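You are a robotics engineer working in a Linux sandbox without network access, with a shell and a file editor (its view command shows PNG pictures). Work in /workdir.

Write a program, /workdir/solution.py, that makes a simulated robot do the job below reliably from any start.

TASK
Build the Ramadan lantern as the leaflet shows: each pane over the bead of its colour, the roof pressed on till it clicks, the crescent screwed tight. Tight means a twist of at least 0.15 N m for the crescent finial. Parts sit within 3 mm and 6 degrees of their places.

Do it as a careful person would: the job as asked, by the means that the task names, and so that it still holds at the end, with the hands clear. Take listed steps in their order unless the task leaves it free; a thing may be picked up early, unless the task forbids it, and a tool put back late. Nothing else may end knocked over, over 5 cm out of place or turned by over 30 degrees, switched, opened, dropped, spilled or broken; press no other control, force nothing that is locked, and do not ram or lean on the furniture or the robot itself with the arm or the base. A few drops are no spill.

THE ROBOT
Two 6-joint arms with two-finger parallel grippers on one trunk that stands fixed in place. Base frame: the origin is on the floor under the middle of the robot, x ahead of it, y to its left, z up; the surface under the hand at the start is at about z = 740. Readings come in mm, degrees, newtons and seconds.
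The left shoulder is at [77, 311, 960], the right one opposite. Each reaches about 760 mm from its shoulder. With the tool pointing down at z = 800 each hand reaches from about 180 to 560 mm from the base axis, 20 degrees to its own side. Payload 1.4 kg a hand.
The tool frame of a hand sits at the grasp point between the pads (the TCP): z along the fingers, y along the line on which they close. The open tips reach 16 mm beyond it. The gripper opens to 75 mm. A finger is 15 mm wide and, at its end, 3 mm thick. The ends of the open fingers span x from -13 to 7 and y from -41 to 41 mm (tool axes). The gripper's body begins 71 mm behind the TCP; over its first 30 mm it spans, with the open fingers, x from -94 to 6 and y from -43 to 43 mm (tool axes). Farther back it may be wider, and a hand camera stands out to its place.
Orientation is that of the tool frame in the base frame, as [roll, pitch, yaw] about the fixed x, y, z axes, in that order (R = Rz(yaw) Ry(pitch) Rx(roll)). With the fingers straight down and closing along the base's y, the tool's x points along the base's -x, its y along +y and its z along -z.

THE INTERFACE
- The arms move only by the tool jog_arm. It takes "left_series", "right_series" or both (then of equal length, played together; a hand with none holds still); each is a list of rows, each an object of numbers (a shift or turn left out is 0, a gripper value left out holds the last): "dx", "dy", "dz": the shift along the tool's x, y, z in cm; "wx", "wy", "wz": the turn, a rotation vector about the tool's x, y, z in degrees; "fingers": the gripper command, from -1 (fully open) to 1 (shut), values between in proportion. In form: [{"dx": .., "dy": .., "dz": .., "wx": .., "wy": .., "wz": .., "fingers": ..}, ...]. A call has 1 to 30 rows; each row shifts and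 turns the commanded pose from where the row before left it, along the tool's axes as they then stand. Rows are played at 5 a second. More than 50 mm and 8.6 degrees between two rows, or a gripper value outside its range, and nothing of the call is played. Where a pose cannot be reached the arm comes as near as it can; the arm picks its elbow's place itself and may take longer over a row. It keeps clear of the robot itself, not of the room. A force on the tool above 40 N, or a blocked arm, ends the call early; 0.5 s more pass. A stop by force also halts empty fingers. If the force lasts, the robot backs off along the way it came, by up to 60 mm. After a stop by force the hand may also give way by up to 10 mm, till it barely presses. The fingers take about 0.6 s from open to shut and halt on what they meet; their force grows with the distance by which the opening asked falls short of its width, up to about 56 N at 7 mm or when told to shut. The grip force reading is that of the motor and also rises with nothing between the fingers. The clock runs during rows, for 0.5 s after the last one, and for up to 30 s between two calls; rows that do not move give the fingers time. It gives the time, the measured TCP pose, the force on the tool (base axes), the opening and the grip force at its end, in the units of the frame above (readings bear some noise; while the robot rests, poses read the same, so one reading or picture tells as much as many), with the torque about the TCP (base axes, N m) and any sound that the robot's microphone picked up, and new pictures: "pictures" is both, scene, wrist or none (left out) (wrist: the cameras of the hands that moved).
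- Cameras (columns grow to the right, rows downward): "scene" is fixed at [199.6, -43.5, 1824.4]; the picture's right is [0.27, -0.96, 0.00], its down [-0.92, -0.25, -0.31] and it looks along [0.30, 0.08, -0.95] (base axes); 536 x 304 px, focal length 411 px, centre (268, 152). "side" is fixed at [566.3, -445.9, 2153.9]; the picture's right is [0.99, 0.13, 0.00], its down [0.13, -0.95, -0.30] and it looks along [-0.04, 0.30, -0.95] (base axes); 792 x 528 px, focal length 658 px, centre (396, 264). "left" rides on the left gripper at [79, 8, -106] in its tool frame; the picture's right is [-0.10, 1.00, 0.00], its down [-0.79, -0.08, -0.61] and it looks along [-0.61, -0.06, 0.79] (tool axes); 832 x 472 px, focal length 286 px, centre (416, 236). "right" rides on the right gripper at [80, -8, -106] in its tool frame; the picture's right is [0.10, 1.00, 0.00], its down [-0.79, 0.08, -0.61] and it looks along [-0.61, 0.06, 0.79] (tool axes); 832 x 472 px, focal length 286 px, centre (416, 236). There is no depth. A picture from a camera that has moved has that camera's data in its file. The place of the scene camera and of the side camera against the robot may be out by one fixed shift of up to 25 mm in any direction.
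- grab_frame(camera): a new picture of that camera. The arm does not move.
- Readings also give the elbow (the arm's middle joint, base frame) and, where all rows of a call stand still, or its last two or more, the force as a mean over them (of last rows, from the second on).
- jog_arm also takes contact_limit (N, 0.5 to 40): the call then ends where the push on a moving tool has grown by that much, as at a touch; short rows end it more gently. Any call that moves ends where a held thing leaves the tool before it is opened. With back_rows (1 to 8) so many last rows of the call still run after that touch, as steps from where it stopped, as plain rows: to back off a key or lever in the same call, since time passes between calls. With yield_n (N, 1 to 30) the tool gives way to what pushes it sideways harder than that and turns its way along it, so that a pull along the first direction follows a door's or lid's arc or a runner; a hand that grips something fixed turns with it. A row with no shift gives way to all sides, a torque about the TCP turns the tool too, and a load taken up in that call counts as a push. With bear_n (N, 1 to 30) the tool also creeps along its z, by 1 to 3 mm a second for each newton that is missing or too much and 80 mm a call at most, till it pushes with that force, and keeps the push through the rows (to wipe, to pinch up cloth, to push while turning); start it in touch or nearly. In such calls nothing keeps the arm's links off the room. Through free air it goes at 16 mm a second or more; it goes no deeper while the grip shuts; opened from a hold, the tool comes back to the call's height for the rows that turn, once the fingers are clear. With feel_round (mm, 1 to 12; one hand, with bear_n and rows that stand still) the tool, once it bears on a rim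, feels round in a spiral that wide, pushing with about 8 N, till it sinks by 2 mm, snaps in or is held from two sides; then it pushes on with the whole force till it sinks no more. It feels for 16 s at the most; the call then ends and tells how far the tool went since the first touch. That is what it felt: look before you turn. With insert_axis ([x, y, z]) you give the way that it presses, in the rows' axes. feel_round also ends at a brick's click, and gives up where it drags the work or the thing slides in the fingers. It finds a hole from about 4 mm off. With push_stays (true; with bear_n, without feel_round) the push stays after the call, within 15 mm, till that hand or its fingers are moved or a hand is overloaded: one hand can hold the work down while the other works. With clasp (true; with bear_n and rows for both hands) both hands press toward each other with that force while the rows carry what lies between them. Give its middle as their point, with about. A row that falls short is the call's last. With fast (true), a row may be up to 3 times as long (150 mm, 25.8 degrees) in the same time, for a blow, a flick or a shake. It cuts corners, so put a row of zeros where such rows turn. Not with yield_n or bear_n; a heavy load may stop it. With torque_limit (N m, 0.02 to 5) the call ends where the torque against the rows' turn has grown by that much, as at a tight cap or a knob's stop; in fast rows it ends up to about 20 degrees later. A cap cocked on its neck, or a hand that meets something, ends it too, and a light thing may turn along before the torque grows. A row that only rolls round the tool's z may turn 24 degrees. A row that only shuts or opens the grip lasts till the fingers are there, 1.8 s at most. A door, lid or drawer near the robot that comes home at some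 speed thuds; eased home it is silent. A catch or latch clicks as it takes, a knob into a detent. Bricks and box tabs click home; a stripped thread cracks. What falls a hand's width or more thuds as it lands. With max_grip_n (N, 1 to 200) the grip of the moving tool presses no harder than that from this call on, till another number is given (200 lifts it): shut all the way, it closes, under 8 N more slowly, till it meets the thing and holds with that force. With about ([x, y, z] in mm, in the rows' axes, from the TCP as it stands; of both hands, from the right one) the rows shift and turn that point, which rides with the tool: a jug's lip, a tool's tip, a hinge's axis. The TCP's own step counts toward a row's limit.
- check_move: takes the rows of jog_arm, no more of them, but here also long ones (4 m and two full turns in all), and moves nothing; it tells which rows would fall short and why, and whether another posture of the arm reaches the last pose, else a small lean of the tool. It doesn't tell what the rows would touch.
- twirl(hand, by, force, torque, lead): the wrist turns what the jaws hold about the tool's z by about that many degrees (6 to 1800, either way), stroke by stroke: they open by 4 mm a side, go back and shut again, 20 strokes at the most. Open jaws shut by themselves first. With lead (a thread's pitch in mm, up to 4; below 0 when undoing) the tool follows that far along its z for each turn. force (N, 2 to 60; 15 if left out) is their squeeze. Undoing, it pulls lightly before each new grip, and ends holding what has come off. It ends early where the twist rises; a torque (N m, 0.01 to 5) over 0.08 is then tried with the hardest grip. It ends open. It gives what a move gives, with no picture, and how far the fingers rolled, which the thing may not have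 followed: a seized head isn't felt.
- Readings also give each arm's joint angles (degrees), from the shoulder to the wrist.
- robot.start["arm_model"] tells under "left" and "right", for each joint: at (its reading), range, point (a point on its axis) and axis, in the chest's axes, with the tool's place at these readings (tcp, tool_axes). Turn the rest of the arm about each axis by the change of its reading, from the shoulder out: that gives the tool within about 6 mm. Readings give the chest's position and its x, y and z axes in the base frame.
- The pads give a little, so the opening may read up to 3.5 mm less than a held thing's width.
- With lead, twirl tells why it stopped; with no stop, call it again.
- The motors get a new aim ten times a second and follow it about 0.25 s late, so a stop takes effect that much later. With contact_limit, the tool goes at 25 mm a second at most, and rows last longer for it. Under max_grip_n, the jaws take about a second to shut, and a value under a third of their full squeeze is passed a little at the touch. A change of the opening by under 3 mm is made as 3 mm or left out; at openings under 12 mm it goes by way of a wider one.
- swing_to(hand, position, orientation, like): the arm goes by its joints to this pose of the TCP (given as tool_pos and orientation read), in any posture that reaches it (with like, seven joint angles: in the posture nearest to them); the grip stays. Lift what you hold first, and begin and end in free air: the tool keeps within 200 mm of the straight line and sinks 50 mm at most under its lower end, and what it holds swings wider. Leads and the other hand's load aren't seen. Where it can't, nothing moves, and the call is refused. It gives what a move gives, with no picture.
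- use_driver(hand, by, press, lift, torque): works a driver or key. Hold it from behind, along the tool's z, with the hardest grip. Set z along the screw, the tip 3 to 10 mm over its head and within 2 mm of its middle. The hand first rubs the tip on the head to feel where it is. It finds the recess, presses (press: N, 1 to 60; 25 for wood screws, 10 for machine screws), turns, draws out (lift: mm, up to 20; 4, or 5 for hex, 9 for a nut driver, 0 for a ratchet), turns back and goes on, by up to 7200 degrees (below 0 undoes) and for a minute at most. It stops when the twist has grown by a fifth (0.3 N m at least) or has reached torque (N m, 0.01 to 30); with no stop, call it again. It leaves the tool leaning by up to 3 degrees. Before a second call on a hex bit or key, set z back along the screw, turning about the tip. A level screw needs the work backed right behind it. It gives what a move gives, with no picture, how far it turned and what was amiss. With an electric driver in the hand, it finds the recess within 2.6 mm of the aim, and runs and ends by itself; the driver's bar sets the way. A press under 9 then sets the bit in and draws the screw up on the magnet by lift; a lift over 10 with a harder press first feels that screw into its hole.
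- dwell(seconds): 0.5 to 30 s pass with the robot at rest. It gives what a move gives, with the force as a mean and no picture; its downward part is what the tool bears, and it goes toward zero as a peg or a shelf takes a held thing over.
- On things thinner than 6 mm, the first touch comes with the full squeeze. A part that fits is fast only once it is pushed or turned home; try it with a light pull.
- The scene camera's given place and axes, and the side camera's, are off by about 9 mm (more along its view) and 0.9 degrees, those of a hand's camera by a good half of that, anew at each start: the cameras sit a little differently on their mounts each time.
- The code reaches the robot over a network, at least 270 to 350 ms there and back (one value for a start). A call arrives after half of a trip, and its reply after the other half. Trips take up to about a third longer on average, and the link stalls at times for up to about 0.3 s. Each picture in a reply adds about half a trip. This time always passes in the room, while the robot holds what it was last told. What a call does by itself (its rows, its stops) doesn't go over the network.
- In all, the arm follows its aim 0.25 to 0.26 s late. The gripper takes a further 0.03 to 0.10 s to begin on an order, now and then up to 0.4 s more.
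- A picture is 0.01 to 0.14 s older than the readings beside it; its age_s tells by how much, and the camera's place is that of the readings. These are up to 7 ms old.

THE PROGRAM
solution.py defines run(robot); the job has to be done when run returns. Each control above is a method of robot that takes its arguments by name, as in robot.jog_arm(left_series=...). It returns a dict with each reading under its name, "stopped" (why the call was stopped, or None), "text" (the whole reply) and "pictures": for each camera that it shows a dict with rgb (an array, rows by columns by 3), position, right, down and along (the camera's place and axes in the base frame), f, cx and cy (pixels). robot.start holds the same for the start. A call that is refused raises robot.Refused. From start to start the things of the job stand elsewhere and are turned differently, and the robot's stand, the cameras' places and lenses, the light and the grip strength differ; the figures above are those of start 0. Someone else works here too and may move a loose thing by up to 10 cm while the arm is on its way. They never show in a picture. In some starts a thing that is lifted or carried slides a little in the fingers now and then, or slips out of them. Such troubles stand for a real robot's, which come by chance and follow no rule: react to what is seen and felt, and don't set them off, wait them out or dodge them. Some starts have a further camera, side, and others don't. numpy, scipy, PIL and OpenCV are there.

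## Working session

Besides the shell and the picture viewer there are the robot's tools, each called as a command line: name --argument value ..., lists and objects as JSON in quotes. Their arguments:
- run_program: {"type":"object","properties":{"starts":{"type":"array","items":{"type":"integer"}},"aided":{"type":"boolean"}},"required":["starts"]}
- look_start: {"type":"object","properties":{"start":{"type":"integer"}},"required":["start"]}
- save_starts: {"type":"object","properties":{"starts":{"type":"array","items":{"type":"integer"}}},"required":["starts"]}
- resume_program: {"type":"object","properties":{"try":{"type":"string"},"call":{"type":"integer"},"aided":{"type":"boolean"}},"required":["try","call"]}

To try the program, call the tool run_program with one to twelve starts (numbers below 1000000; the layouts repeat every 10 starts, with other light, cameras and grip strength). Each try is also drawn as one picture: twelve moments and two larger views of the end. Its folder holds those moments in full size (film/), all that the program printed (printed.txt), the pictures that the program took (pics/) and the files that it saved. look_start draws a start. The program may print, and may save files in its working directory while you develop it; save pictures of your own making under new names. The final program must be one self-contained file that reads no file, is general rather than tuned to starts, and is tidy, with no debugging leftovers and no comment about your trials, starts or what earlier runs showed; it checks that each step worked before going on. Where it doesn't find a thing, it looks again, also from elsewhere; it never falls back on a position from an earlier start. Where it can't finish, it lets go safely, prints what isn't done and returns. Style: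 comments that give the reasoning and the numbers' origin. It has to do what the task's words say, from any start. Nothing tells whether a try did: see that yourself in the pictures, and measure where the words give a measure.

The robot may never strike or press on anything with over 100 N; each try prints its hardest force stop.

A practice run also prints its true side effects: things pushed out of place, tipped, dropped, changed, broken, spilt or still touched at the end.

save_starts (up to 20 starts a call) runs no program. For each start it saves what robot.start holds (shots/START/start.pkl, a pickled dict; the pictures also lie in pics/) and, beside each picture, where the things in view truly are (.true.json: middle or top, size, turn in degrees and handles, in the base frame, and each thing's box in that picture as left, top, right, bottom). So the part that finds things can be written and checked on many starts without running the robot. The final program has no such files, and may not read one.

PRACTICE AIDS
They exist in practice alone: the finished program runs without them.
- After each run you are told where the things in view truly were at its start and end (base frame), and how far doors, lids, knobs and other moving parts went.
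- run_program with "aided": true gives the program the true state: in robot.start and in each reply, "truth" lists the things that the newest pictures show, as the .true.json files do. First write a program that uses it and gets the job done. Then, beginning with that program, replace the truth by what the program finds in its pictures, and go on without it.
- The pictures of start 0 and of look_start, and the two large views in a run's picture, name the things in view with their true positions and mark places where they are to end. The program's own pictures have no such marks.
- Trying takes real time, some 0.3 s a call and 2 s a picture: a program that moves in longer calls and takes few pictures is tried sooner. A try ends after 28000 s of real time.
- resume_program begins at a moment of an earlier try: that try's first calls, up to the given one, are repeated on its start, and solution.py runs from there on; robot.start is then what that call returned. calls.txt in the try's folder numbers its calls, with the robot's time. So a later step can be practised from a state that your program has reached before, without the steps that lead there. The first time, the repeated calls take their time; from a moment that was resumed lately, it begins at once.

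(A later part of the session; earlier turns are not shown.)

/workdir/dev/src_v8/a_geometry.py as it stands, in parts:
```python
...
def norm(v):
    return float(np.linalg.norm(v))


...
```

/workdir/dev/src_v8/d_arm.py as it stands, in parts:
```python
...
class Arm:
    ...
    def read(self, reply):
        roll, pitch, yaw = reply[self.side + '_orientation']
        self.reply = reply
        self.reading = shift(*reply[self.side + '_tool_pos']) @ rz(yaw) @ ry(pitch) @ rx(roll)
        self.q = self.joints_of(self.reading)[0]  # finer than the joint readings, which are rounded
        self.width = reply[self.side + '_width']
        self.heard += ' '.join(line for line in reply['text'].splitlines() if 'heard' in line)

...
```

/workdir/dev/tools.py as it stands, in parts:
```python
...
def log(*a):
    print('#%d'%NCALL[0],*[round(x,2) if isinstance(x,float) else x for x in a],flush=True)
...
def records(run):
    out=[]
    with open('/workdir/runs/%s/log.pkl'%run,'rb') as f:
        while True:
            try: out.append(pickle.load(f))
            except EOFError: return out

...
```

```bash
cd /workdir/dev; sed -n 721,1040p src/e_job.py
```

```text
        """Looks and corrects till the part has gone in. Returns the seat's pose as this posture sees it."""
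        arm, view, over = self.arm, self.hover(part, seat), part.entry - seat[2, 3]
        stops, touching, clear = [], False, 6
        for _ in range(20):
            if not arm.load_seen:
                self.doubts += 1
                raise Failed('it does not show in the fingers')
            place, foot = self.follow_lantern(view) @ seat, arm.held[:3, 3]
            error = amounts(inverse(place) @ arm.tool @ arm.held)
            gap = error[2] - over
            log('enter', gap, error)
            # A picture gives the depth to 3 mm; against an earlier miss the arm's readings give it to 1.
            if touching and norm(error[:2]) < 4.5 and (gap < -0.6 * part.bite or arm.tool[2, 3] < max(stops) - 3.5):
                return place
            # After a miss the aim is varied, mostly along the camera's view, where one picture tells least.
            along = rz(heading(place[:3, 3] - view.camera[:3, 3]))
            aim = shift(*apply(along, [*SECOND_AIMS[len(stops) % len(SECOND_AIMS)], 0])) @ place @ shift(0, 0, over)
            crooked = norm(error[3:5] if part.turns is ROUND else error[3:]) > 2
            if touching or gap < 0:
                clear, touching = max(6, gap + 5), False
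                arm.go(higher(arm.tool, clear - gap), aim @ shift(0, 0, clear) @ inverse(arm.held), pace=0.3, pictures='wrist')
            elif crooked or gap > clear + 6 or norm(error[:2]) > 6:
                arm.go(aim @ shift(0, 0, clear) @ inverse(arm.held), pace=0.36, pictures='wrist')
            else:
                arm.settle(foot, apply(aim, (clear - 2) * UP))
                short = arm.sink(foot, apply(aim, -part.bite * UP))
                log('sunk', short, (inverse(aim) @ arm.tool @ arm.held)[:3, 3])
                stops, touching = stops + [arm.tool[2, 3]], True
            view = self.view()
        raise Failed('it would not go in')

    def put(self, part, seat):
        arm = self.arm
        place = self.enter(part, seat)
        end = place @ shift(0, 0, self.release(part, seat, arm.held)[1])
        if (arm.tool @ arm.held)[2, 3] - end[2, 3] > 10:
            arm.go(end @ shift(0, 0, 5) @ inverse(arm.held), pace=0.25)
        short = arm.sink(arm.held[:3, 3], end[:3, 3])
        log('down', short, amounts(inverse(end) @ arm.tool @ arm.held))
        # The roof rests up to 6 high on its catches. A pane that has strayed sideways is beside its grooves.
        if short > 6 + 2 * (part is ROOF_PART) or norm((end - arm.tool @ arm.held)[:2, 3]) > 6:
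            arm.go(higher(end, part.entry - seat[2, 3] + 10) @ inverse(arm.held), pace=0.3)
            raise Failed('it stuck on its way down')
        if part is ROOF_PART:
            self.press_home()
        arm.let_go(part.opening)
        self.top = max(self.top, seat[2, 3] + 2 * part.shape.middle[2])
        # A hand that came from the side leaves that way; the others go straight up.
        back = arm.tool @ shift(0, 0, -45)
        arm.go(back if arm.tool[2, 2] > -0.6 and arm.room(back) > 0 else higher(arm.tool, 30), pace=0.4)

    def press_home(self):
        """Presses the roof on, ever harder, till it is heard to click; the robot stops itself at 40 N."""
        arm = self.arm
        foot = arm.held[:3, 3]
        for force in range(6, 40, 4):
            clicked = self.clicked()
            arm.press(foot, -force * UP)
            log('press', force, apply(arm.tool, foot), arm.reply[arm.side + '_ft_force'], arm.heard)
            if clicked:
                break
        arm.press(foot, ZERO)
        if not self.clicked():
            arm.go(higher(arm.tool, 20), pace=0.3)
            raise Failed('it did not click')

    def clicked(self):
        return any(sound in self.arm.heard for sound in ('snap', 'click'))

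    def push_down(self, seat, rise):
        """Pushes a pane that hangs in its grooves home with the shut fingertips."""
        arm, top = self.arm, self.frame @ seat @ shift(0, 0, PANE_HEIGHT)
        T = max((top @ rz(side) @ ry(pitch) @ shift(0, 0, -16) for side in (90, 270) for pitch in range(150, 211, 10)),
                key=lambda T: min(arm.ease(T), arm.ease(higher(T, rise + 20)), self.gap(T)) + 20 * -T[2, 2])
        self.travel(higher(T, rise + 20), width=0)
        arm.sink(16 * UP, top[:3, 3])
        arm.go(higher(T, rise + 20), pace=0.4)

    def inspect(self, part, seat, azimuth=0.0):
        """Looks at the part's seat from the side. Returns the part's pose in the lantern, or None if it is not there."""
        # The roof hides the posts' tops, so the frame's foot has to be in its picture too.
        middle = apply(self.frame, 85 * UP) if part is ROOF_PART else apply(self.frame @ seat, part.shape.middle)
        facing = wrap(heading((self.frame @ seat)[:, 1]) - heading(middle - self.arm.base), 180)
        azimuth += 0.6 * facing if part.fence else 0
        bare, self.lantern = self.lantern, self.lantern.joined(part.shape, seat, edges=False)
        try:
            for more, distance in ((0, 220), (30, 260), (-30, 260)):
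                view = self.look_at(middle, distance + 50 * (part is ROOF_PART), azimuth + more, 55 if seat[2, 3] < ROOF_SEAT else 30)
                frame = self.find_lantern(view, self.frame).pose if view else None
                if frame is None:
                    self.seek_lantern()
                    continue
                view.blockers.append((bare, frame))
                yaws = range(0, 180, 20) if part is FINIAL_PART else (0,)
                fits = [view.fit(part.shape, frame @ higher(seat, rise) @ rz(yaw), 3, (1, 1, 4, 1, 1, 2 + 2 * len(yaws)))
                        for rise in (0, -6, 6, 14, 24, *range(34, 85 * (part.fence > 0), 10)) for yaw in yaws]
                fit = best_fit(fits)
                log('inspect', fit.score, fit.count, '' if fit.pose is None else (round(float(view.share(part.shape, fit.pose)), 2),
                    amounts(inverse(frame @ seat) @ fit.pose)))
                if fit.score > 0.5 and view.share(part.shape, fit.pose) > 0.3:
                    error = amounts(inverse(frame @ seat) @ fit.pose)
                    if not part.fence or (error[2] > -5 and abs(error[5]) < 4.5):  # else it stands beside its grooves
                        return inverse(frame) @ fit.pose
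            return None
        finally:
            self.lantern = bare

    def seated(self, part, seat):
        """Whether pictures show the part down in its seat. If so, it counts as part of the lantern from now on."""
        for azimuth in (0, 20, -20, 40):
            found = self.inspect(part, seat, azimuth)
            if found is None:
                return False
            rise = found[2, 3] - seat[2, 3]
            if rise < 3.5 or part is FINIAL_PART:  # that one is still to be turned
                if part is not FINIAL_PART:
                    self.lantern = self.lantern.joined(part.shape, seat, edges=part in (ROOF_PART, DOME_PART))
                return True
            if part.fence:
                with self.retrying('pushing the pane home'):
                    self.push_down(seat, rise)
        raise Lost('it stays too high')

    @contextlib.contextmanager
    def retrying(self, what):
        """Catches a failed try and backs the hand off, ready for the next one."""
        try:
            yield
        except Failed as trouble:
            print(f'{what}: {trouble}; trying again')
            with contextlib.suppress(Failed):
                for arm in (self.left, self.right):
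                    if arm.part and not arm.still_holds():
                        self.last_place, self.neighbours = arm.tool[:2, 3], []
                self.arm.go(higher(self.arm.tool, 30), pace=0.4)
            if norm(self.other.tool[:2, 3] - MEETING[:2]) < 180:  # a pane was being passed
                for _ in range(2):
                    with contextlib.suppress(Failed):
                        self.park()
                    self.arm, self.neighbours = self.other, []

    def mount(self, part, seats):
        """Fetches a part and puts it in the first of the seats that suits, till a picture shows it there.

        That seat is struck off the list.
        """
        self.last_place, self.neighbours, self.tried = None, [], []
        for _ in range(12):
            with self.retrying(part.shape.name):
                if self.top == POST_TOP and self.astray()[0] > 45:
                    self.bring_frame()
                if self.other.part:
                    self.use(self.other)
                if not self.arm.part:
                    pose = self.hunt(part)
                    tries = sum(norm(T[:3, 3] - apply(pose, part.shape.middle)) < 70 for T in self.tried)
                    if self.drags(part, pose) and (tries >= 2 or self.plan(part, pose, seats[-1], {})[1] is None):
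                        self.drag(part, pose)
                        continue
                    self.take(part, pose, next((s for s in seats[:-1] if self.plan(part, pose, s, {})[0] > 0), seats[-1]))
                for choice, seat in enumerate(seats):
                    merit, turned = self.best_turn(part, seat, self.arm.held)
                    log('turn', merit, choice)
                    if merit >= 1 and self.doubts < 2:
                        break
                else:
                    (self.hand_over if part.fence else self.lay_aside)(seats[-1])
                    continue
                self.arm.heard = ''
                self.put(part, turned)
                self.last_place = self.frame[:2, 3]
                if not self.seated(part, turned):
                    raise Failed('it is not in its place')
                del seats[choice]
                return
        raise Lost('it could not be put in its place')

    # -- the crescent

    def screw(self, finial):
        """Turns the crescent down its thread by half turns, then tightens it. finial is its pose in the lantern."""
        arm, centre, tilt = self.arm, apply(self.frame, NUT_GRIP * UP), 0
        ahead = heading(centre - arm.base)

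        def grip(azimuth, rise=0.0):
            # Leaning by 13 degrees keeps the wrist in reach all the way round; higher up it has to lean more.
            return shift(*centre + rise * UP) @ rz(ahead) @ ry(-tilt) @ rz(azimuth) @ ry(167 - 0.3 * max(rise, 0))

        def sweep(end, rise=0.0):
            start = wrap(heading(arm.tool[:, 1]) - 90 - ahead)
            return [grip(azimuth, rise) for azimuth in np.linspace(start, end, 7)[1:]]

        tilt = np.clip(4 - arm.room(grip(90)), 0, 8)  # far out, the pads have to take up a slant
        self.travel(grip(0, 68), width=50, pictures='wrist')
        for rise in (30, 0):
            centre = apply(self.follow_lantern(self.view()), NUT_GRIP * UP)
            arm.go(grip(0, arm.tool[2, 3] - centre[2]), grip(0, rise), pace=0.36, pictures='wrist')
        # The fingers take the nut on both sides of the crescent's plate.
        azimuth = wrap(heading((self.frame @ finial)[:, 0]) - ahead, 180)
        try:
            for _ in range(24):
                azimuth += 180 * (azimuth < -75)
                arm.hold(width=50)
                arm.go(*sweep(azimuth))
                arm.settle(ZERO, centre, 1.2)
                arm.hold(width=0, max_grip_n=40)
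                if abs(arm.width - FINIAL_PART.width) > 4:
                    raise Failed('the fingers missed the nut')
                snug = arm.go(*sweep(-90, -3), torque_limit=0.15)
                log('stroke', snug, arm.width, arm.reply[arm.side + '_wrist_torque'], arm.reply[arm.side + '_ft_force'], arm.tool[:3, 3] - centre)
                if snug and self.tighten(centre):
                    return
                azimuth = wrap(heading(arm.tool[:, 1]) - 90 - ahead)
            raise Failed('it did not get tight')
        finally:
            arm.let_go(50)
            arm.go(*sweep(0), grip(0, 68), pace=0.7)

    def tighten(self, centre):
        """Turns on in small steps till the twist reads twice what is asked, as friction is in the reading too.

        The twist grows by 0.017 N m a degree, and the whole lantern turns along from 0.45 N m on.
        """
        arm, twists = self.arm, [0.0]
        for _ in range(14):
            aim = about(centre, rz(-2)) @ arm.aim
            if abs(arm.joints_of(aim)[0][5]) > JOINT_SPANS[5]:
                break
            arm.play(arm.bridge(arm.joints_of(aim)[0], 3), max_grip_n=200)
            twists.append(arm.reply[arm.side + '_wrist_torque'][2])
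            if min(twists[-2:]) > 0.32 or (len(twists) > 4 and max(twists) < 0.11):  # tight, or it was a false stop
                break
        log('twists', twists)
        arm.press(ZERO, ZERO)
        return sorted(twists)[-2:][0] > 0.24

    def screw_tight(self):
        """Screws the crescent on with the nearer arm, till it is tight and a picture shows it down on the dome."""
        tight = False
        for _ in range(6):
            with self.retrying('screwing the crescent'):
                self.use(min((self.left, self.right), key=lambda arm: norm(self.frame[:3, 3] - arm.base) - 25 * (arm is self.arm)))
                finial = self.inspect(FINIAL_PART, shift(0, 0, FINIAL_SEAT))
                if tight and finial is not None and finial[2, 3] < FINIAL_SEAT + 3:
                    return
                tight = False
                if finial is None:
                    self.mount(FINIAL_PART, [shift(0, 0, FINIAL_START)])
                    continue
                self.screw(finial)
                tight = True
        raise Lost('it could not be screwed tight')

    # -- the leaflet

    def build(self, todo):
        """Works through the leaflet, striking each step off the list as it is done."""
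        for arm in (self.right, self.left):
            arm.find_camera()
        self.use(self.left)
        for _ in range(3):
            with self.retrying('setting up the frame'):
                faces = self.set_up_frame()
                break
        else:
            raise Lost('the frame could not be set up')
        for colour, face in faces.items():
            for half in (0, 180):
                self.lantern = self.lantern.joined(bead(colour), rz(60 * face + half), edges=False)
        steps = [(CANDLE_PART, [shift(0, 0, FLOOR)]),
                 *((PANE_PARTS[colour], [rz(60 * face + half) @ shift(0, PANE_APOTHEM, FLOOR) for half in (0, 180)])
                   for colour, face in faces.items()),
                 (ROOF_PART, [shift(0, 0, ROOF_SEAT)]), (DOME_PART, [shift(0, 0, DOME_SEAT)]),
                 (FINIAL_PART, [shift(0, 0, FINIAL_START)])]
        put_off = set()
        while steps:
            part, seats = steps.pop(0)
            seats.sort(key=lambda seat: (self.frame @ seat)[0, 3])
            try:
                while seats:
                    self.mount(part, seats)
                    todo.remove(part.shape.name)
            except Lost as trouble:
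                if not part.fence or part in put_off:
                    raise
                # The panes go in in any order, and one that has fallen among the others is easier to get once they are gone.
                print(f'{part.shape.name}: {trouble}; coming back to it after the other panes')
                put_off.add(part)
                steps.insert(-3, (part, seats))
                self.clear_away()
        self.screw_tight()
        todo.remove('screwing')

    def clear_away(self):
        """Sets down whatever is still held and takes the hand away."""
        with contextlib.suppress(Failed):
            if self.other.part:
                self.use(self.other)
            if self.arm.part:
                self.lay_aside(shift(0, 0, FLOOR))
        with contextlib.suppress(Failed):
            self.park()


def run(robot):
    job = Job(robot)
    todo = ['candle', *(f'{colour} pane' for colour in GLASS for _ in range(2)), 'roof', 'dome', 'finial', 'screwing']
    try:
        job.build(todo)
        print('The lantern is built.')
    except (Failed, Lost) as trouble:
        print(f'Stopped, as {trouble}. Not done: {", ".join(todo)}.')
    job.clear_away()
```

```bash
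cd /workdir/dev; cat n1.py; echo ------; cat n4.py; echo ------; cat lib.py; echo ------; cat tools.py; echo -----; cat ed.py; cat lg.sh; cat x_full.py
```

```text
from lib import *
import glob,os
def sharp(v):
    g=np.log(v.rgb.astype(np.float32).mean(2)+18); 
    def G(s):
        b=cv2.GaussianBlur(g,(0,0),s); return np.hypot(cv2.Sobel(b,cv2.CV_32F,1,0),cv2.Sobel(b,cv2.CV_32F,0,1))/8
    a,b=G(.5),G(2.); m=(b>np.percentile(b,97))&(a>=cv2.dilate(a,np.ones((3,3)))*.9)
    r=np.median(a[m]/b[m]); return math.sqrt(max(0,(4-.25*r*r)/(r*r-1))), float(np.median(abs(g-cv2.GaussianBlur(g,(0,0),1.5))))
for d in sorted(glob.glob('../runs/03[3568]_*')):
    run=d.split('/')[-1]
    if not os.path.exists(d+'/log.pkl'): continue
    R=[r for r in records(run) if r['kind']=='fit' and r['name']=='frame' and r['call']<32 and r['score']>.55 and r['caller']=='refit']
    out=[]
    for side in ('left','right'):
        F={r['call']:r for r in R if r['tag'][1]==side and r['count']>400}; F=list(F.values())[:4]
        if not F: continue
        V=[view_of(run,r) for r in F]; s=np.median([sharp(v) for v in V],0)
        out.append('%s score %.2f blur %.2f grain %.3f f %.0f lum %.0f'%(side,np.median([r['score'] for r in F]),s[0],s[1],V[0].f,np.median(V[0].rgb)))
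    print(run,' | '.join(out),flush=True)
------
import re,glob,collections,numpy as np
S=collections.defaultdict(list)
num=lambda s:[float(x) for x in re.findall(r'-?\d+\.?\d*(?:e-?\d+)?',s)]
for f in sorted(glob.glob('../runs/0[23]*/out.txt')):
    run=f.split('/')[2]
    if run<'036' or run=='038_start3015': continue
    part=None; dropped=False
    for l in open(f):
        m=re.match(r'#\d+ (\S+) (.*)',l)
        if not m: continue
        k,v=m.groups()
        if k=='=====': part=v.split()[-1]; dropped=False; continue
        if k=='STATE' and 'screw' in v: part='screw'; dropped=False
        if k=='DROP': dropped=True
        if dropped or part is None: continue
        x=num(v)
        if k=='grip': S[part,'grip x'].append((x[1],run)); S[part,'grip z'].append((x[3],run)); S[part,'width'].append((x[0],run))
        if k=='down': S[part,'down'].append((x[0],run)); S[part,'down xy'].append((np.hypot(*x[1:3]),run))
        if k=='inspect' and len(x)>6: S[part,'insp score'].append((x[0],run)); S[part,'insp rise'].append((x[5],run)); S[part,'insp share'].append((x[2],run))
        if k=='held': S[part,'held'].append((x[0],run))
        if k=='follow' and x[1]>=100: S[part,'follow'].append((x[0],run))
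        if k=='follow' and x[1]<100: S[part,'follow<100'].append((x[0],run))
        if k=='lantern' and len(x)>3: S[part,'lantern'].append((x[0],run))
        if k=='spot' and len(x)>3: S[part,'spot'].append((x[0],run))
for k in sorted(S):
    v=sorted(S[k]); a=np.array([x for x,_ in v]); print('%-7s %-11s n%4d'%(*k,len(a)),np.round(np.percentile(a,[0,2,10,50,90,98,100]),2),v[0][1],v[-1][1])
------
import glob as _g, os as _o, pickle, time, sys
for _f in sorted(_g.glob('/workdir/dev/src/[a-e]_*.py')): exec(compile(open(_f).read(),_f,'exec'))
np.set_printoptions(precision=2,suppress=True,linewidth=200)
exec(open('/workdir/dev/tools.py').read())
------

def overlay(view,things,box=None,sc=3,solid=True):
    E=[view.edges(s,T,solid=solid)[1:3] for s,T in things]; U=np.concatenate([e[0] for e in E])
    if box is None: box=(*np.maximum(U.min(0)-15,0).astype(int),*(U.max(0)+15).astype(int)) if len(U) else (0,0,832,472)
    img=cv2.resize((255*(view.rgb[box[1]:box[3],box[0]:box[2]]/255.)**.7).astype(np.uint8),None,fx=sc,fy=sc,interpolation=cv2.INTER_CUBIC)
    for (u,n),col in zip(E,[(0,255,255),(255,0,255),(255,255,255),(0,255,0)]*9):
        for a,b in zip(u,n):
            q=(a-box[:2]+.5)*sc-.5; t=np.array([b[1],-b[0]])*1.5
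            cv2.line(img,tuple(((q-t)*16).astype(int)),tuple(((q+t)*16).astype(int)),col,1,cv2.LINE_AA,4)
    return img
def sheet(ims,nc,out):
    w=max(i.shape[1] for i in ims); h=max(i.shape[0] for i in ims); W=np.zeros((h*((len(ims)+nc-1)//nc),w*nc,3),np.uint8)
    for k,i in enumerate(ims): W[(k//nc)*h:(k//nc)*h+i.shape[0],(k%nc)*w:(k%nc)*w+i.shape[1]]=i
    cv2.imwrite(out,W[...,::-1])
class FakeRobot:
    def __init__(s,rep): s.start=rep
def arm_of(rep,side=None):
    if isinstance(rep,str): rep=pickle.load(open(rep,'rb'))
    return Arm(FakeRobot(rep),side or list(rep['pictures'])[0])
def truth(rep,name): return [t for t in rep.get('truth',[]) if name in t['name']]
def tpose(t): return shift(*t['centre'])@rz(t['yaw'])@rx(t['tilt'])@shift(0,0,-t['size'][2]/2)
def show(T): return '[%.1f %.1f %.1f | yaw %.1f tilt %.1f]'%(*T[:3,3],heading(T[:,0]),angle(T[:3,2],UP))
# ---- run-time logging
KNOWN=set(); NCALL=[0]
def log(*a):
    print('#%d'%NCALL[0],*[round(x,2) if isinstance(x,float) else x for x in a],flush=True)
def note(kind,**k):
    with open('log.pkl','ab') as f: pickle.dump(dict(kind=kind,call=NCALL[0],**k),f)
class Logged:
    def __init__(s,robot): s.r=robot; s.start=robot.start; s.Refused=robot.Refused; s.truth={}; s.keep(robot.start)
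    def keep(s,rep):
        if rep.get('truth'): s.truth=rep['truth']
    def __getattr__(s,name):
        def call(**k):
            rep=getattr(s.r,name)(**k); NCALL[0]+=1; s.keep(rep)
            note('call',name=name,args=k,rep={a:b for a,b in rep.items() if a!='pictures'})
            if rep.get('stopped'): log('STOP',rep['stopped'])
            extra=[l for l in rep['text'].split('\n') if not l.startswith(('time','left_','right_','chest','truth')) and l.strip() and 'picture' not in l and 'joints allow' not in l and l!='taken' and 'head pan' not in l and 'stops so far' not in l]
            if extra and not rep.get('stopped'): log('TEXT',' / '.join(extra)[:300])
            return rep
        return call
def instrument():
    fit0=View.fit; play0=Arm.play; view0=Arm.view
    def view(s):
        v=view0(s); v.tag=(NCALL[0],s.side,s.width,s.tool); cv2.imwrite('v%03d_%s.png'%v.tag[:2],v.rgb[...,::-1],[16,1]); return v
    def fit(s,shape,guess,*a,**k):
        f=fit0(s,shape,guess,*a,**k)
        key=(shape.name,len(shape.marks),len(shape.solids),float(shape.limbs.sum()))
        if key not in KNOWN: KNOWN.add(key); note('shape',key=key,data=shape.__dict__)
        if f.pose is not None: note('fit',shape=key,name=shape.name,tag=getattr(s,'tag',None),camera=s.camera,f=s.f,guess=guess,pose=f.pose,score=f.score,count=f.count,info=f.info,caller=sys._getframe(1).f_code.co_name)
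        return f
    def play(s,commands,*a,**k):
        r=play0(s,commands,*a,**k); note('play',side=s.side,command=s.command,q=s.q,lag=s.lag,errors=s.errors); return r
    View.fit=fit; Arm.play=play; Arm.view=view
def save_state(job,name,**more):
    st=dict(call=NCALL[0],job={k:v for k,v in job.__dict__.items() if k not in('left','right','lantern','robot','arm','spilt','neighbours')},side=job.arm.side,lantern=job.lantern.__dict__,more=more,
            arms={a.side:{k:v for k,v in a.__dict__.items() if k not in('robot','reply','part','job')} for a in (job.left,job.right)})
    pickle.dump(st,open('state_%s.pkl'%name,'wb')); log('STATE',name)
def load_state(job,path):
    st=pickle.load(open(path,'rb')); job.__dict__.update(st['job']); job.lantern=copy.copy(FRAME); job.lantern.__dict__=st['lantern']; NCALL[0]=st['call']; job.arm=getattr(job,st['side'])
    for a in (job.left,job.right): a.__dict__.update(st['arms'][a.side])
    return st['more']
def records(run):
    out=[]
    with open('/workdir/runs/%s/log.pkl'%run,'rb') as f:
        while True:
            try: out.append(pickle.load(f))
            except EOFError: return out

def tfit(job,arm,R,name,shape,pick=None,T=None):
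    """look at a thing known from the truth and fit it"""
    if T is None:
        ts=[t for t in R.start['truth']+list(R.truth) if name in t['name'] and 'board' not in t['name']]
        t=pick(ts) if pick else ts[-1]; T=tpose(t)
    c=apply(T,shape.middle)
    P=[outlook(c,d,heading(c-arm.base),e) for d in (250,300,350) for e in (55,45)]
    job.travel(arm,[p for p in P if arm.room(p)>10 and p[2,3]>920][0],job.safe,width=10,pictures='wrist')
    v=arm.view(); C=v.search(shape,[shift(0,0,T[2,3])@shift(*-T[:3,3])@T],T[:2,3],0,keep=1)
    f=v.fit(shape,C[0],5); log(name,f.score,f.count,show(f.pose),show(T)); return f.pose
def first(run,name): 
    import json
    return tpose([t for t in json.load(open('/workdir/shots/%d/pics/000_scene.true.json'%(run%10)))['things'] if name in t['name'] and 'board' not in t['name']][0])

def view_of(run,r):
    """the View of a logged fit"""
    n,side,width,tool=r['tag']; rgb=cv2.imread('/workdir/runs/%s/v%03d_%s.png'%(run,n,side))[...,::-1].copy()
    v=View(dict(rgb=rgb,f=r['f'],cx=416,cy=236),r['camera'],colour_cast(rgb)); v.blockers.append((hand_shape(width),tool)); v.tag=r['tag']; return v
def watch_paths():
    j0=Job.__init__; f0=Arm.follow
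    def init(job,robot): j0(job,robot); job.left.job=job.right.job=job
    def follow(arm,path,*a,**k):
        job=arm.__dict__.get('job')
        if job is not None and job.frame is not None and len(path)>30 and 'torque_limit' not in k and len(path)<40:
            g=[job.gap(arm.true_pose(q),arm.points()) for q in [arm.q,*path]]
            if min(g)<min(g[0],g[-1],8)-2: log('NEAR',min(g),int(np.argmin(g)),g[0],g[-1])
        return f0(arm,path,*a,**k)
    Job.__init__=init; Arm.follow=follow
-----
def sub(f,a,b,n=1):
    s=open('/workdir/dev/src/'+f).read(); assert s.count(a)>=1,(f,a); open('/workdir/dev/src/'+f,'w').write(s.replace(a,b,n))
def cut(f,a,b,new):
    s=open('/workdir/dev/src/'+f).read(); i=s.index(a); j=s.index(b,i); open('/workdir/dev/src/'+f,'w').write(s[:i]+new+s[j:])
A,B,C,D,J='a_geometry.py','b_shapes.py','c_vision.py','d_arm.py','e_job.py'
#!/bin/bash
# lg.sh run from to [grep -v pattern]
awk -v a=$2 -v b=$3 '/^#/{n=substr($1,2)+0} n>=a && n<=b' /workdir/runs/$1/out.txt | grep -v "${4:-zzzz}" | cut -c1-150
_run=run
def run(robot):
    instrument(); watch_paths(); R=Logged(robot); m0=Job.mount; s0=Job.screw_tight; n=[0]
    def mount(job,part,seats):
        save_state(job,'%d'%n[0],seats=seats,part=part.shape.name); n[0]+=1; t=time.time(); c=time.process_time(); log('=====',part.shape.name); r=m0(job,part,seats); log('took',time.time()-t,time.process_time()-c,job.arm.reply['time']); return r
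    def screw(job):
        save_state(job,'screw'); return s0(job)
    Job.mount=mount; Job.screw_tight=screw
    so=sys.stdout; sys.stdout=open('out.txt','w')
    try: (RESUME if 'RESUME' in globals() else _run)(R)
    except Exception:
        import traceback; traceback.print_exc(file=sys.stdout)
    finally:
        sys.stdout.close(); sys.stdout=so
        print(''.join([l[:160] for l in open('out.txt') if not l.startswith('#') or 'STOP' in l or 'reach' in l or 'EVENT' in l][-6:]))
```

```bash
cd /workdir/dev; cat mock.py; cat mc.sh; cat x_drop.py x_d1.py; ls ../runs | tail -40
```

```text
# mock.py seed drops...: the job on an ideal robot with ideal vision (smoke test of planning and recovery)
from lib import *
import json
seed=int(sys.argv[1]); DROPS={n:1 for n in sys.argv[2:] if n[0]!='-'}; rng=np.random.default_rng(seed); VERB='-v' in sys.argv
import lib
if not VERB: lib.log=lambda *a: None
PARTS={p.shape.name:p for p in (CANDLE_PART,ROOF_PART,DOME_PART,FINIAL_PART,*PANE_PARTS.values())}
W=[]
for t in json.load(open('/workdir/shots/%d/pics/000_scene.true.json'%(200+seed%10)))['things']:
    n=[k for k in (*PARTS,'frame') if k in t['name'] and 'board' not in t['name']]
    if n: W.append(dict(name=n[0],T=tpose(t)))
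FR=[o for o in W if o['name']=='frame'][0]; FR['T']=shift(*FR['T'][:2,3],TABLE)@rz(heading(FR['T'][:,0]))
for n,p in PARTS.items():
    if not any(o['name']==n for o in W): W.append(dict(name=n,T=shift(480,300*p.side)@p.rests[0][1][0]))
def settle_on_table(o,T):
    o['T']=higher(T,TABLE-apply(T,PARTS[o['name']].shape.marks[:,0])[:,2].min())
def fall(o):
    p=PARTS[o['name']]; m=apply(o['T'],p.shape.middle); S=p.rests[1][1] if p is not FINIAL_PART else p.rests[0][1]
    if p.fence or p is CANDLE_PART: S=[T for T in S if abs(T[2,2])<.1]
    while True:
        xy=m[:2]+rng.normal(0,35,2)
        if norm(xy-FR['T'][:2,3])>140 and xy[0]>215 and all(norm(xy-q['T'][:2,3])>70 for q in W if q is not o): break
        m[:2]=xy if xy[0]>215 else m[:2]
    settle_on_table(o,shift(*xy)@S[rng.integers(len(S))]); print('fell',o['name'],show(o['T'])); o['stuck']=bool(p.fence) and rng.random()<.35
class Mock:
    class Refused(Exception): pass
    def __init__(s):
        s.start=pickle.load(open('/workdir/shots/%d/start.pkl'%(200+seed%10),'rb')); s.a={k:Arm(s,k) for k in ('left','right')}; s.held={}; s.n=0; s.strokes=0
        for a in s.a.values(): a.w=75
    def reply(s,stopped=None,text=''):
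        r=dict(s.start); r.update(stopped=stopped,text=text+(' now the measured' if stopped else '')); s.n+=1; NCALL[0]=s.n
        for k,a in s.a.items():
            T=a.pose_of(a.q); r[k+'_tool_pos']=T[:3,3]; r[k+'_width']=a.w; r[k+'_wrist_torque']=[0,0,.4]
            r[k+'_orientation']=[math.degrees(math.atan2(T[2,1],T[2,2])),-math.degrees(math.asin(T[2,0])),heading(T[:,0])]
            if stopped: a.aim=T
        return r
    def jog_arm(s,**k):
        side='left' if 'left_series' in k else 'right'; a=s.a[side]; text=''; assert 0<len(k[side+'_series'])<=30
        for row in k[side+'_series']:
            x=np.array([row[n] for n in ('dx','dy','dz','wx','wy','wz')])*[10,10,10,1,1,1]; assert norm(x[:3])<50 and norm(x[3:])<8.6,x
            a.aim=a.aim@step(x); c=a.joints_of(a.aim)[0]; q=np.clip(a.q,c-FRICTION,c+FRICTION); T=a.pose_of(q); o,H=s.held.get(side,(None,None))
            if a.room(T)<-4: print('  room',round(a.room(T)),q)
            low=apply(T,fingers(a.w))[:,2].min() if o is None or o is FR else min(apply(T,fingers(a.w))[:,2].min(),apply(T@H,PARTS[o['name']].shape.marks[:,0])[:,2].min()+1)
            if o and o['name']=='roof' and (T@H)[2,3]<TABLE+ROOF_SEAT-2 and norm((a.pose_of(a.q)@H-FR['T'])[:2,3])<9: text='heard: snap'; continue
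            if not o and a.w<2 and low<TABLE+2:
                for b in W:
                    if 'pane' in b['name'] and norm(apply(b['T'],51*UP)-apply(a.pose_of(a.q),16*UP))<35: b['T']=shift(*(T-a.pose_of(a.q))[:2,3])@b['T']; b['stuck']=b.get('stuck') and norm((T-a.pose_of(a.q))[:2,3])<4; a.q=a.joints_of(higher(T,TABLE-low))[0]
            if low>TABLE-.5 or T[2,3]>a.pose_of(a.q)[2,3]: a.q=q
            T=a.pose_of(a.q)
            if o and o is not FR and not o.get('on'): o['T']=T@H
            if o is FR:
                new=shift(*(T@H)[:2,3],TABLE)@rz(heading((T@H)[:,0]))
                for b in W:
                    if b.get('on'): b['T']=new@inverse(FR['T'])@b['T']
                FR['T']=new
            if 'fingers' in row:
                w=(1-row['fingers'])*OPEN/2
                if o and w>a.w: s.release(side)
                if w<1 and not o:
                    near=[b for b in W if (FRAME if b is FR else PARTS[b['name']].shape).gaps(apply(inverse(b['T'])@T,PAD)).min()<4 and k.get('max_grip_n') and not b.get('stuck')]
                    near=sorted(near,key=lambda b:-b['T'][2,3])
                    if near: s.held[side]=(near[0],inverse(T)@near[0]['T']); a.w=15 if near[0] is FR else PARTS[near[0]['name']].width
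                if side not in s.held: a.w=w
        if 'torque_limit' in k:
            s.strokes+=1
            if s.strokes>2: s.held[side][0]['T'][2,3]=TABLE+FINIAL_SEAT; return s.reply('the amount asked')
        return s.reply(text=text)
    def release(s,side):
        o,_=s.held.pop(side)
        if o is FR or o.get('on'): return
        if any(h[0] is o for h in s.held.values()): print('passed from',side,show(o['T'])); return
        p=PARTS[o['name']]; o['T']=end_over(p,o['T']) if p.fence and o['T'][2,2]<0 else o['T']; L=inverse(FR['T'])@o['T']
        z={'candle':FLOOR,'roof':ROOF_SEAT,'dome':DOME_SEAT,'finial':FINIAL_START}.get(o['name'],FLOOR)
        if abs(norm(L[:2,3])-(52 if p.fence else 0))<6 and L[2,2]>.97 and L[2,3]<p.entry: o['T'][2,3]=TABLE+z; o['on']=True; print('seated',o['name'],'from',round(L[2,3]-z),'calls',s.n)
        elif apply(o['T'],p.shape.marks[:,0])[:,2].min()<TABLE+15: settle_on_table(o,o['T']); print('laid',o['name'],show(o['T']))
        else: fall(o)
    def dwell(s,seconds): return s.reply()
    def swing_to(s,**k): return s.reply()
    def grab_frame(s,camera): return s.reply()
def init(v,picture,camera,cast=None):
    v.rgb=picture['rgb']; v.f=picture['f']; v.centre=np.array([415.5,235.5]); v.camera=camera; v.blockers=[]; v.tones=np.zeros((472,832,3),np.float32); v.paints=np.zeros((6,472,832),bool)
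def like(o,guess):
    if o is FR: return min((o['T']@rz(a) for a in ROUND[::4]),key=lambda T:angle(T[:3,0],guess[:3,0]))
    p=PARTS[o['name']]; Ts=[o['T']]+[end_over(p,o['T'])]*bool(p.fence)
    return min((T@rz(a) for T in Ts for a in (range(0,360,3) if p.turns is ROUND else p.turns)),key=lambda T:norm(amounts(inverse(guess)@T)[3:]))
def fit(v,shape,guess,spread=4.,*a,**k):
    if shape.name=='hand': return Fit(v.camera@inverse(R.a['left' if v.camera[1,3]>150 else 'right'].mount),.9,100,None)
    near=[o for o in W if o['name']==shape.name.replace('wick','candle') and norm(apply(o['T'],shape.middle)-apply(guess,shape.middle))<35 and abs(o['T'][:3,2]@guess[:3,2])>.8]
    if near and not PARTS.get(shape.name,ROOF_PART).fence: near=[o for o in near if o['T'][:3,2]@guess[:3,2]>0]
    T=like(near[0],guess) if near else guess; n=len(v.edges(shape,T)[0])
    return Fit(T,.9 if near else .3,n,10*np.eye(6)) if n>=12 else NO_FIT
def search(v,shape,stances,around,radius,keep=8):
    return [o['T'] for o in W if o['name']==shape.name and (o is FR or not o.get('on')) and norm(apply(o['T'],shape.middle)[:2]-around[:2])<radius+45 and min(angle(S[:3,2],o['T'][:3,2]) for S in stances)<35]
def share(v,shape,T):
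    return float(round(wrap(heading((inverse(FR['T'])@T)[:,0]))/60)%3==GLASS.index(shape.name[:-5])) if 'bead' in shape.name else 1.
View.__init__=init; View.fit=fit; View.search=search; View.share=share; View.colours=lambda v,s,T: np.ones(5)
colour_cast=lambda rgb:(0,0); Arm.calibrate=lambda arm,*a: arm.sightings.append(0)
h0=Job.hover
def hover(job,part,seat):
    n=part.shape.name
    if DROPS.get(n) or DROPS.get(n.split()[0]):
        DROPS[n]=DROPS[n.split()[0]]=0; arm=job.arm; f=rng.uniform(0,.62); over=job.frame@seat; H=TABLE+max(130,job.top)+18; a=job.raised(arm.tool,H)
        arm.go(a,job.raised(shift(*(f*(over-a)[:2,3]))@a,H)); R.release(arm.side); R.a[arm.side].w=0; arm.hold()
    return h0(job,part,seat)
Job.hover=hover
d0=Job.drag
def drag(job,*a): print('drag'); d0(job,*a)
Job.drag=drag
R=Mock(); t=time.time(); run(R); print('time',round(time.time()-t),'calls',R.n,'on',sum(bool(o.get('on')) for o in W))
#!/bin/bash
# mc.sh first last drops...
a=$1; b=$2; shift; shift
seq $a $b | xargs -P2 -I{} sh -c "python mock.py {} \"\$@\" > /tmp/m{}.txt 2>&1" _ "$@"
for s in $(seq $a $b); do echo "$s: $(grep -v '^seated\|slipped\|^fell\|room\|^time' /tmp/m$s.txt | sed 's/; trying again//; s/ \[.*//' | uniq -c | sed 's/^ *//' | tr '\n' '|' | cut -c1-330) $(grep -c room /tmp/m$s.txt)"; done
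# dev: the program lets parts fall on purpose, to practise getting them back
def inject(job_cls,robot):
    rng=np.random.default_rng(int(abs(robot.start['left_tool_pos'][0]*1000+robot.start['right_ft_force'][0]*100+robot.start['pictures']['left']['rgb'].sum()))%2**31)
    todo=dict(DROPS); h0=job_cls.hover; m1=job_cls.mount
    def hover(job,part,seat):
        n=part.shape.name
        if todo.get(n,0)>0:
            todo[n]-=1; arm=job.arm; mode=rng.choice(MODES)
            if mode>0:
                over=higher(job.frame@seat,part.entry-seat[2,3]+HOVER)@inverse(arm.held)
                a=job.raised(arm.tool,TABLE+max(130,job.top)+18); 
                if mode==1: arm.go(a)
                else:
                    f=rng.uniform(.15,.62); b=job.raised(shift(*(f*(over-a)[:2,3]))@a,TABLE+max(130,job.top)+18); arm.go(a,b)
            log('DROP',n,mode,show(arm.tool)); arm.hold(width=part.opening); arm.robot.dwell(seconds=2); arm.width=0; arm.part=None; job.last_place=arm.tool[:2,3]
            raise Failed('dropped on purpose')
        return h0(job,part,seat)
    def mount(job,part,seats):
        try: return m1(job,part,seats)
        except Lost as e:
            log('LOST',part.shape.name,e); job.clear_away(); 
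            if part in (ROOF_PART,DOME_PART,FINIAL_PART): raise
            seats.pop(0)
    job_cls.hover=hover; job_cls.mount=mount
_run2=_run
def _run(R):
    inject(Job,R); _run2(R)
_S=int(os.getcwd().split('start')[-1]) if 'start' in os.getcwd() else 0
_k=_S%1000; MODES=[0,1,2,2]
if _S<1000: DROPS={}
elif _S<2000: DROPS={'candle':1,'red pane':1,'green pane':1,'blue pane':1,'roof':1,'dome':1,'finial':1}
elif _S<3000: DROPS={('red pane','green pane','blue pane')[_k%3]:1,('candle','roof','dome','finial')[_k%4]:1}
elif _S<4000: DROPS={'red pane':1,'green pane':1,'blue pane':1}
elif _S<5000: DROPS={'candle':1,'roof':1,'dome':1,'finial':1}
if DROPS: Job.screw_tight=lambda job: None
033_start141
033_start142
033_start145
033_start146
033_start149
034_start153
034_start158
035_start153
035_start3000
035_start3001
035_start3002
035_start3003
035_start3004
035_start3007
035_start4005
035_start4006
035_start4007
035_start4008
035_start4009
036_start153
036_start3000
036_start3001
036_start3002
036_start3003
036_start3004
036_start3007
036_start4005
036_start4006
036_start4008
037_start0
038_start160
038_start162
038_start167
038_start2003
038_start2006
038_start3010
038_start3011
038_start3012
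038_start3015
039_start3015
```

```bash
cd /workdir/dev; cat > n6.py <<'E'
from lib import *
import glob,os
def blur_of(rgb):
    grey=np.log(rgb.astype(np.float32).mean(2)+18)
    fine,coarse=(np.hypot(*np.gradient(cv2.GaussianBlur(grey,(0,0),s))) for s in (0.5,2))
    edges=(coarse>np.percentile(coarse,97))&(fine>=0.9*cv2.dilate(fine,np.ones((3,3))))
    r=np.median(fine[edges]/coarse[edges])**2
    return math.sqrt(max(0,(4-.25*r)/(r-1)))
def blur2(rgb):
    g=np.log(rgb.astype(np.float32).mean(2)+18); 
    def G(s):
        b=cv2.GaussianBlur(g,(0,0),s); return np.hypot(cv2.Sobel(b,cv2.CV_32F,1,0),cv2.Sobel(b,cv2.CV_32F,0,1))/8
    a,b=G(.5),G(2.); m=(b>np.percentile(b,97))&(a>=cv2.dilate(a,np.ones((3,3)))*.9)
    r=np.median(a[m]/b[m]); return math.sqrt(max(0,(4-.25*r*r)/(r*r-1)))
for d in sorted(glob.glob('../runs/038_*'))+sorted(glob.glob('../runs/033_*')):
    for side in ('left','right'):
        fs=sorted(glob.glob(d+'/v???_%s.png'%side))[:60]
        if not fs: continue
        ims=[cv2.imread(f)[...,::-1] for f in fs]
        b=np.array([blur_of(i) for i in ims]); c=np.array([blur2(i) for i in ims[:20]])
        print(d[8:],side,len(b),'first',b[:4],'pct',np.percentile(b,[5,50,95]),'sobel',np.median(c).round(2),flush=True)
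E
python n6.py; python n1.py | tail -12
```

```text
038_start160 left 60 first [0.62 0.64 0.64 0.64] pct [0.61 0.64 0.66] sobel 0.71
038_start160 right 46 first [0.52 0.53 0.54 0.55] pct [0.46 0.49 0.55] sobel 0.59
038_start162 left 60 first [0.89 0.93 0.95 0.9 ] pct [0.86 0.89 0.93] sobel 0.97
038_start162 right 43 first [0.67 0.68 0.67 0.67] pct [0.65 0.68 0.7 ] sobel 0.74
038_start167 left 60 first [0.38 0.43 0.46 0.39] pct [0.31 0.42 0.47] sobel 0.5
038_start167 right 52 first [0.62 0.59 0.59 0.59] pct [0.54 0.58 0.62] sobel 0.66
038_start2003 left 60 first [0.83 0.84 0.89 0.85] pct [0.82 0.85 0.88] sobel 0.92
038_start2003 right 60 first [0.94 0.95 0.94 1.01] pct [0.92 0.94 1.  ] sobel 1.01
038_start2006 left 60 first [0.95 0.99 0.99 0.98] pct [0.93 0.96 0.99] sobel 1.02
038_start2006 right 60 first [0.6  0.57 0.59 0.66] pct [0.56 0.61 0.63] sobel 0.68
038_start3010 left 60 first [0.89 0.92 0.94 0.93] pct [0.86 0.91 0.94] sobel 0.99
038_start3010 right 60 first [0.62 0.63 0.65 0.65] pct [0.6  0.63 0.65] sobel 0.72
038_start3011 left 60 first [0.66 0.68 0.67 0.65] pct [0.63 0.65 0.68] sobel 0.74
038_start3011 right 60 first [0.64 0.64 0.65 0.66] pct [0.61 0.64 0.67] sobel 0.73
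038_start3012 left 60 first [0.47 0.56 0.57 0.5 ] pct [0.47 0.53 0.57] sobel 0.61
038_start3012 right 60 first [0.55 0.53 0.53 0.52] pct [0.46 0.52 0.55] sobel 0.59
038_start3015 left 60 first [0.99 1.11 1.12 1.08] pct [1.05 1.1  1.11] sobel 1.14
038_start3015 right 60 first [0.74 0.73 0.72 0.72] pct [0.7  0.72 0.75] sobel 0.8
033_start134 left 60 first [0.67 0.69 0.68 0.65] pct [0.63 0.66 0.7 ] sobel 0.75
033_start134 right 45 first [0.85 0.84 0.86 0.88] pct [0.82 0.86 0.89] sobel 0.91
033_start141 left 60 first [0.71 0.76 0.74 0.73] pct [0.7  0.73 0.77] sobel 0.82
033_start141 right 60 first [0.51 0.48 0.54 0.52] pct [0.42 0.47 0.53] sobel 0.57
033_start142 left 60 first [0.82 0.84 0.85 0.82] pct [0.79 0.82 0.85] sobel 0.9
033_start142 right 47 first [0.45 0.38 0.43 0.47] pct [0.36 0.47 0.52] sobel 0.54
033_start145 left 60 first [0.59 0.65 0.62 0.61] pct [0.59 0.62 0.65] sobel 0.7
033_start145 right 51 first [0.52 0.51 0.5  0.5 ] pct [0.39 0.5  0.56] sobel 0.58
033_start146 left 60 first [0.73 0.7  0.74 0.72] pct [0.69 0.72 0.74] sobel 0.8
033_start146 right 56 first [0.95 0.95 0.96 1.03] pct [0.91 0.96 1.02] sobel 1.06
033_start149 left 60 first [0.56 0.62 0.6  0.6 ] pct [0.57 0.6  0.63] sobel 0.67
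033_start149 right 60 first [0.74 0.72 0.72 0.75] pct [0.68 0.74 0.78] sobel 0.79
036_start4005 left score 0.91 blur 0.63 grain 0.013 f 286 lum 79 | right score 0.84 blur 0.69 grain 0.010 f 286 lum 111
036_start4006 left score 0.90 blur 0.64 grain 0.006 f 286 lum 94 | right score 0.81 blur 0.74 grain 0.016 f 286 lum 99
036_start4008 left score 0.91 blur 0.54 grain 0.018 f 286 lum 85 | right score 0.68 blur 1.01 grain 0.007 f 286 lum 101
038_start160 left score 0.84 blur 0.72 grain 0.006 f 286 lum 105 | right score 0.89 blur 0.61 grain 0.008 f 286 lum 107
038_start162 left score 0.75 blur 0.98 grain 0.006 f 286 lum 115 | right score 0.79 blur 0.75 grain 0.016 f 286 lum 102
038_start167 left score 0.93 blur 0.50 grain 0.015 f 286 lum 72 | right score 0.87 blur 0.67 grain 0.006 f 286 lum 118
038_start2003 left score 0.76 blur 0.93 grain 0.011 f 286 lum 109 | right score 0.69 blur 1.05 grain 0.011 f 286 lum 111
038_start2006 left score 0.71 blur 1.04 grain 0.009 f 286 lum 80 | right score 0.85 blur 0.69 grain 0.009 f 286 lum 92
038_start3010 left score 0.70 blur 1.00 grain 0.017 f 286 lum 97 | right score 0.85 blur 0.72 grain 0.008 f 286 lum 94
038_start3011 left score 0.82 blur 0.73 grain 0.007 f 286 lum 101 | right score 0.84 blur 0.74 grain 0.014 f 286 lum 105
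038_start3012 left score 0.92 blur 0.61 grain 0.013 f 286 lum 113 | right score 0.90 blur 0.59 grain 0.006 f 286 lum 110
038_start3015 left score 0.65 blur 1.15 grain 0.011 f 286 lum 99 | right score 0.78 blur 0.79 grain 0.006 f 286 lum 100
```

```bash
cd /workdir/dev; cat > n7.py <<'E'
from lib import *
import glob,os,collections
exec(open('n6.py').read().split('def blur2')[0].split('\n',2)[2])
S=collections.defaultdict(list)
for d in sorted(glob.glob('../runs/03[3-8]_*')):
    run=d.split('/')[-1]
    if not os.path.exists(d+'/log.pkl'): continue
    B={}
    for side in ('left','right'):
        fs=sorted(glob.glob(d+'/v???_%s.png'%side))[2:6]
        if fs: B[side]=np.median([blur_of(cv2.imread(f)[...,::-1]) for f in fs])
    R=[r for r in records(run) if r['kind']=='fit' and r['tag'] and r['call']<400]
    G=collections.defaultdict(list)
    for r in R: G[r['tag'][0],r['tag'][1],r['name'].split()[-1],r['caller']].append(r)
    T=collections.defaultdict(list)
    for (n,side,name,caller),rs in G.items():
        rs=[r for r in rs if r['count']>=45]
        if not rs: continue
        best=max(rs,key=lambda r:r['score'])
        if best['score']>.5: T[side,name,caller,'top'].append(best['score'])
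        far=[r['score'] for r in rs if norm((r['pose']-best['pose'])[:3,3])>25]
        if far and name!='pane': T[side,name,caller,'false'].append(max(far))
    for (side,*k),v in T.items():
        if side in B: S[tuple(k)].append((B[side],np.median(v)))
for k in sorted(S):
    a=np.array(S[k])
    if len(a)>=8:
        p=np.polyfit(a[:,0],a[:,1],1); print('%-40s n%3d  at0.6 %.2f at1.1 %.2f  ratio %.2f'%(k,len(a),np.polyval(p,.6),np.polyval(p,1.1),np.polyval(p,1.1)/np.polyval(p,.6)))
E
time python n7.py
```

```text
('candle', '<genexpr>', 'false')         n 45  at0.6 0.46 at1.1 0.33  ratio 0.71
('candle', '<genexpr>', 'top')           n 39  at0.6 0.79 at1.1 0.78  ratio 0.98
('candle', 'fit', 'false')               n 24  at0.6 0.41 at1.1 0.42  ratio 1.02
('candle', 'fit', 'top')                 n 25  at0.6 0.81 at1.1 0.72  ratio 0.89
('candle', 'inspect', 'top')             n 24  at0.6 0.79 at1.1 0.66  ratio 0.83
('dome', '<genexpr>', 'false')           n 15  at0.6 0.66 at1.1 0.65  ratio 0.99
('dome', '<genexpr>', 'top')             n 15  at0.6 0.92 at1.1 0.80  ratio 0.87
('dome', 'fit', 'top')                   n 10  at0.6 0.92 at1.1 0.87  ratio 0.94
('dome', 'inspect', 'top')               n 10  at0.6 0.88 at1.1 0.77  ratio 0.87
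('finial', '<genexpr>', 'false')         n 10  at0.6 0.57 at1.1 0.60  ratio 1.05
('finial', '<genexpr>', 'top')           n 10  at0.6 0.90 at1.1 0.76  ratio 0.84
('finial', 'fit', 'top')                 n 10  at0.6 0.84 at1.1 0.64  ratio 0.76
('finial', 'inspect', 'top')             n 10  at0.6 0.85 at1.1 0.69  ratio 0.81
('frame', 'find_lantern', 'false')       n 39  at0.6 0.44 at1.1 0.35  ratio 0.78
('frame', 'find_lantern', 'top')         n 49  at0.6 0.85 at1.1 0.65  ratio 0.76
('frame', 'follow_lantern', 'top')       n 62  at0.6 0.88 at1.1 0.71  ratio 0.81
('frame', 'refit', 'false')              n 17  at0.6 0.34 at1.1 0.40  ratio 1.18
('frame', 'refit', 'top')                n 74  at0.6 0.87 at1.1 0.68  ratio 0.79
('hand', '<genexpr>', 'top')             n 74  at0.6 0.98 at1.1 0.96  ratio 0.99
('pane', '<genexpr>', 'top')             n 30  at0.6 0.95 at1.1 0.88  ratio 0.93
('pane', 'fit', 'top')                   n 32  at0.6 0.90 at1.1 0.83  ratio 0.92
('pane', 'inspect', 'top')               n 25  at0.6 0.79 at1.1 0.67  ratio 0.85
('roof', '<genexpr>', 'false')           n 24  at0.6 0.35 at1.1 0.35  ratio 1.02
('roof', '<genexpr>', 'top')             n 17  at0.6 0.88 at1.1 0.84  ratio 0.95
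('roof', 'fit', 'false')                 n 11  at0.6 0.31 at1.1 0.24  ratio 0.77
('roof', 'fit', 'top')                   n 15  at0.6 0.91 at1.1 0.84  ratio 0.92
('roof', 'inspect', 'top')               n 14  at0.6 0.88 at1.1 0.75  ratio 0.85
real	0m15.120s
user	0m14.218s
sys	0m1.058s
```

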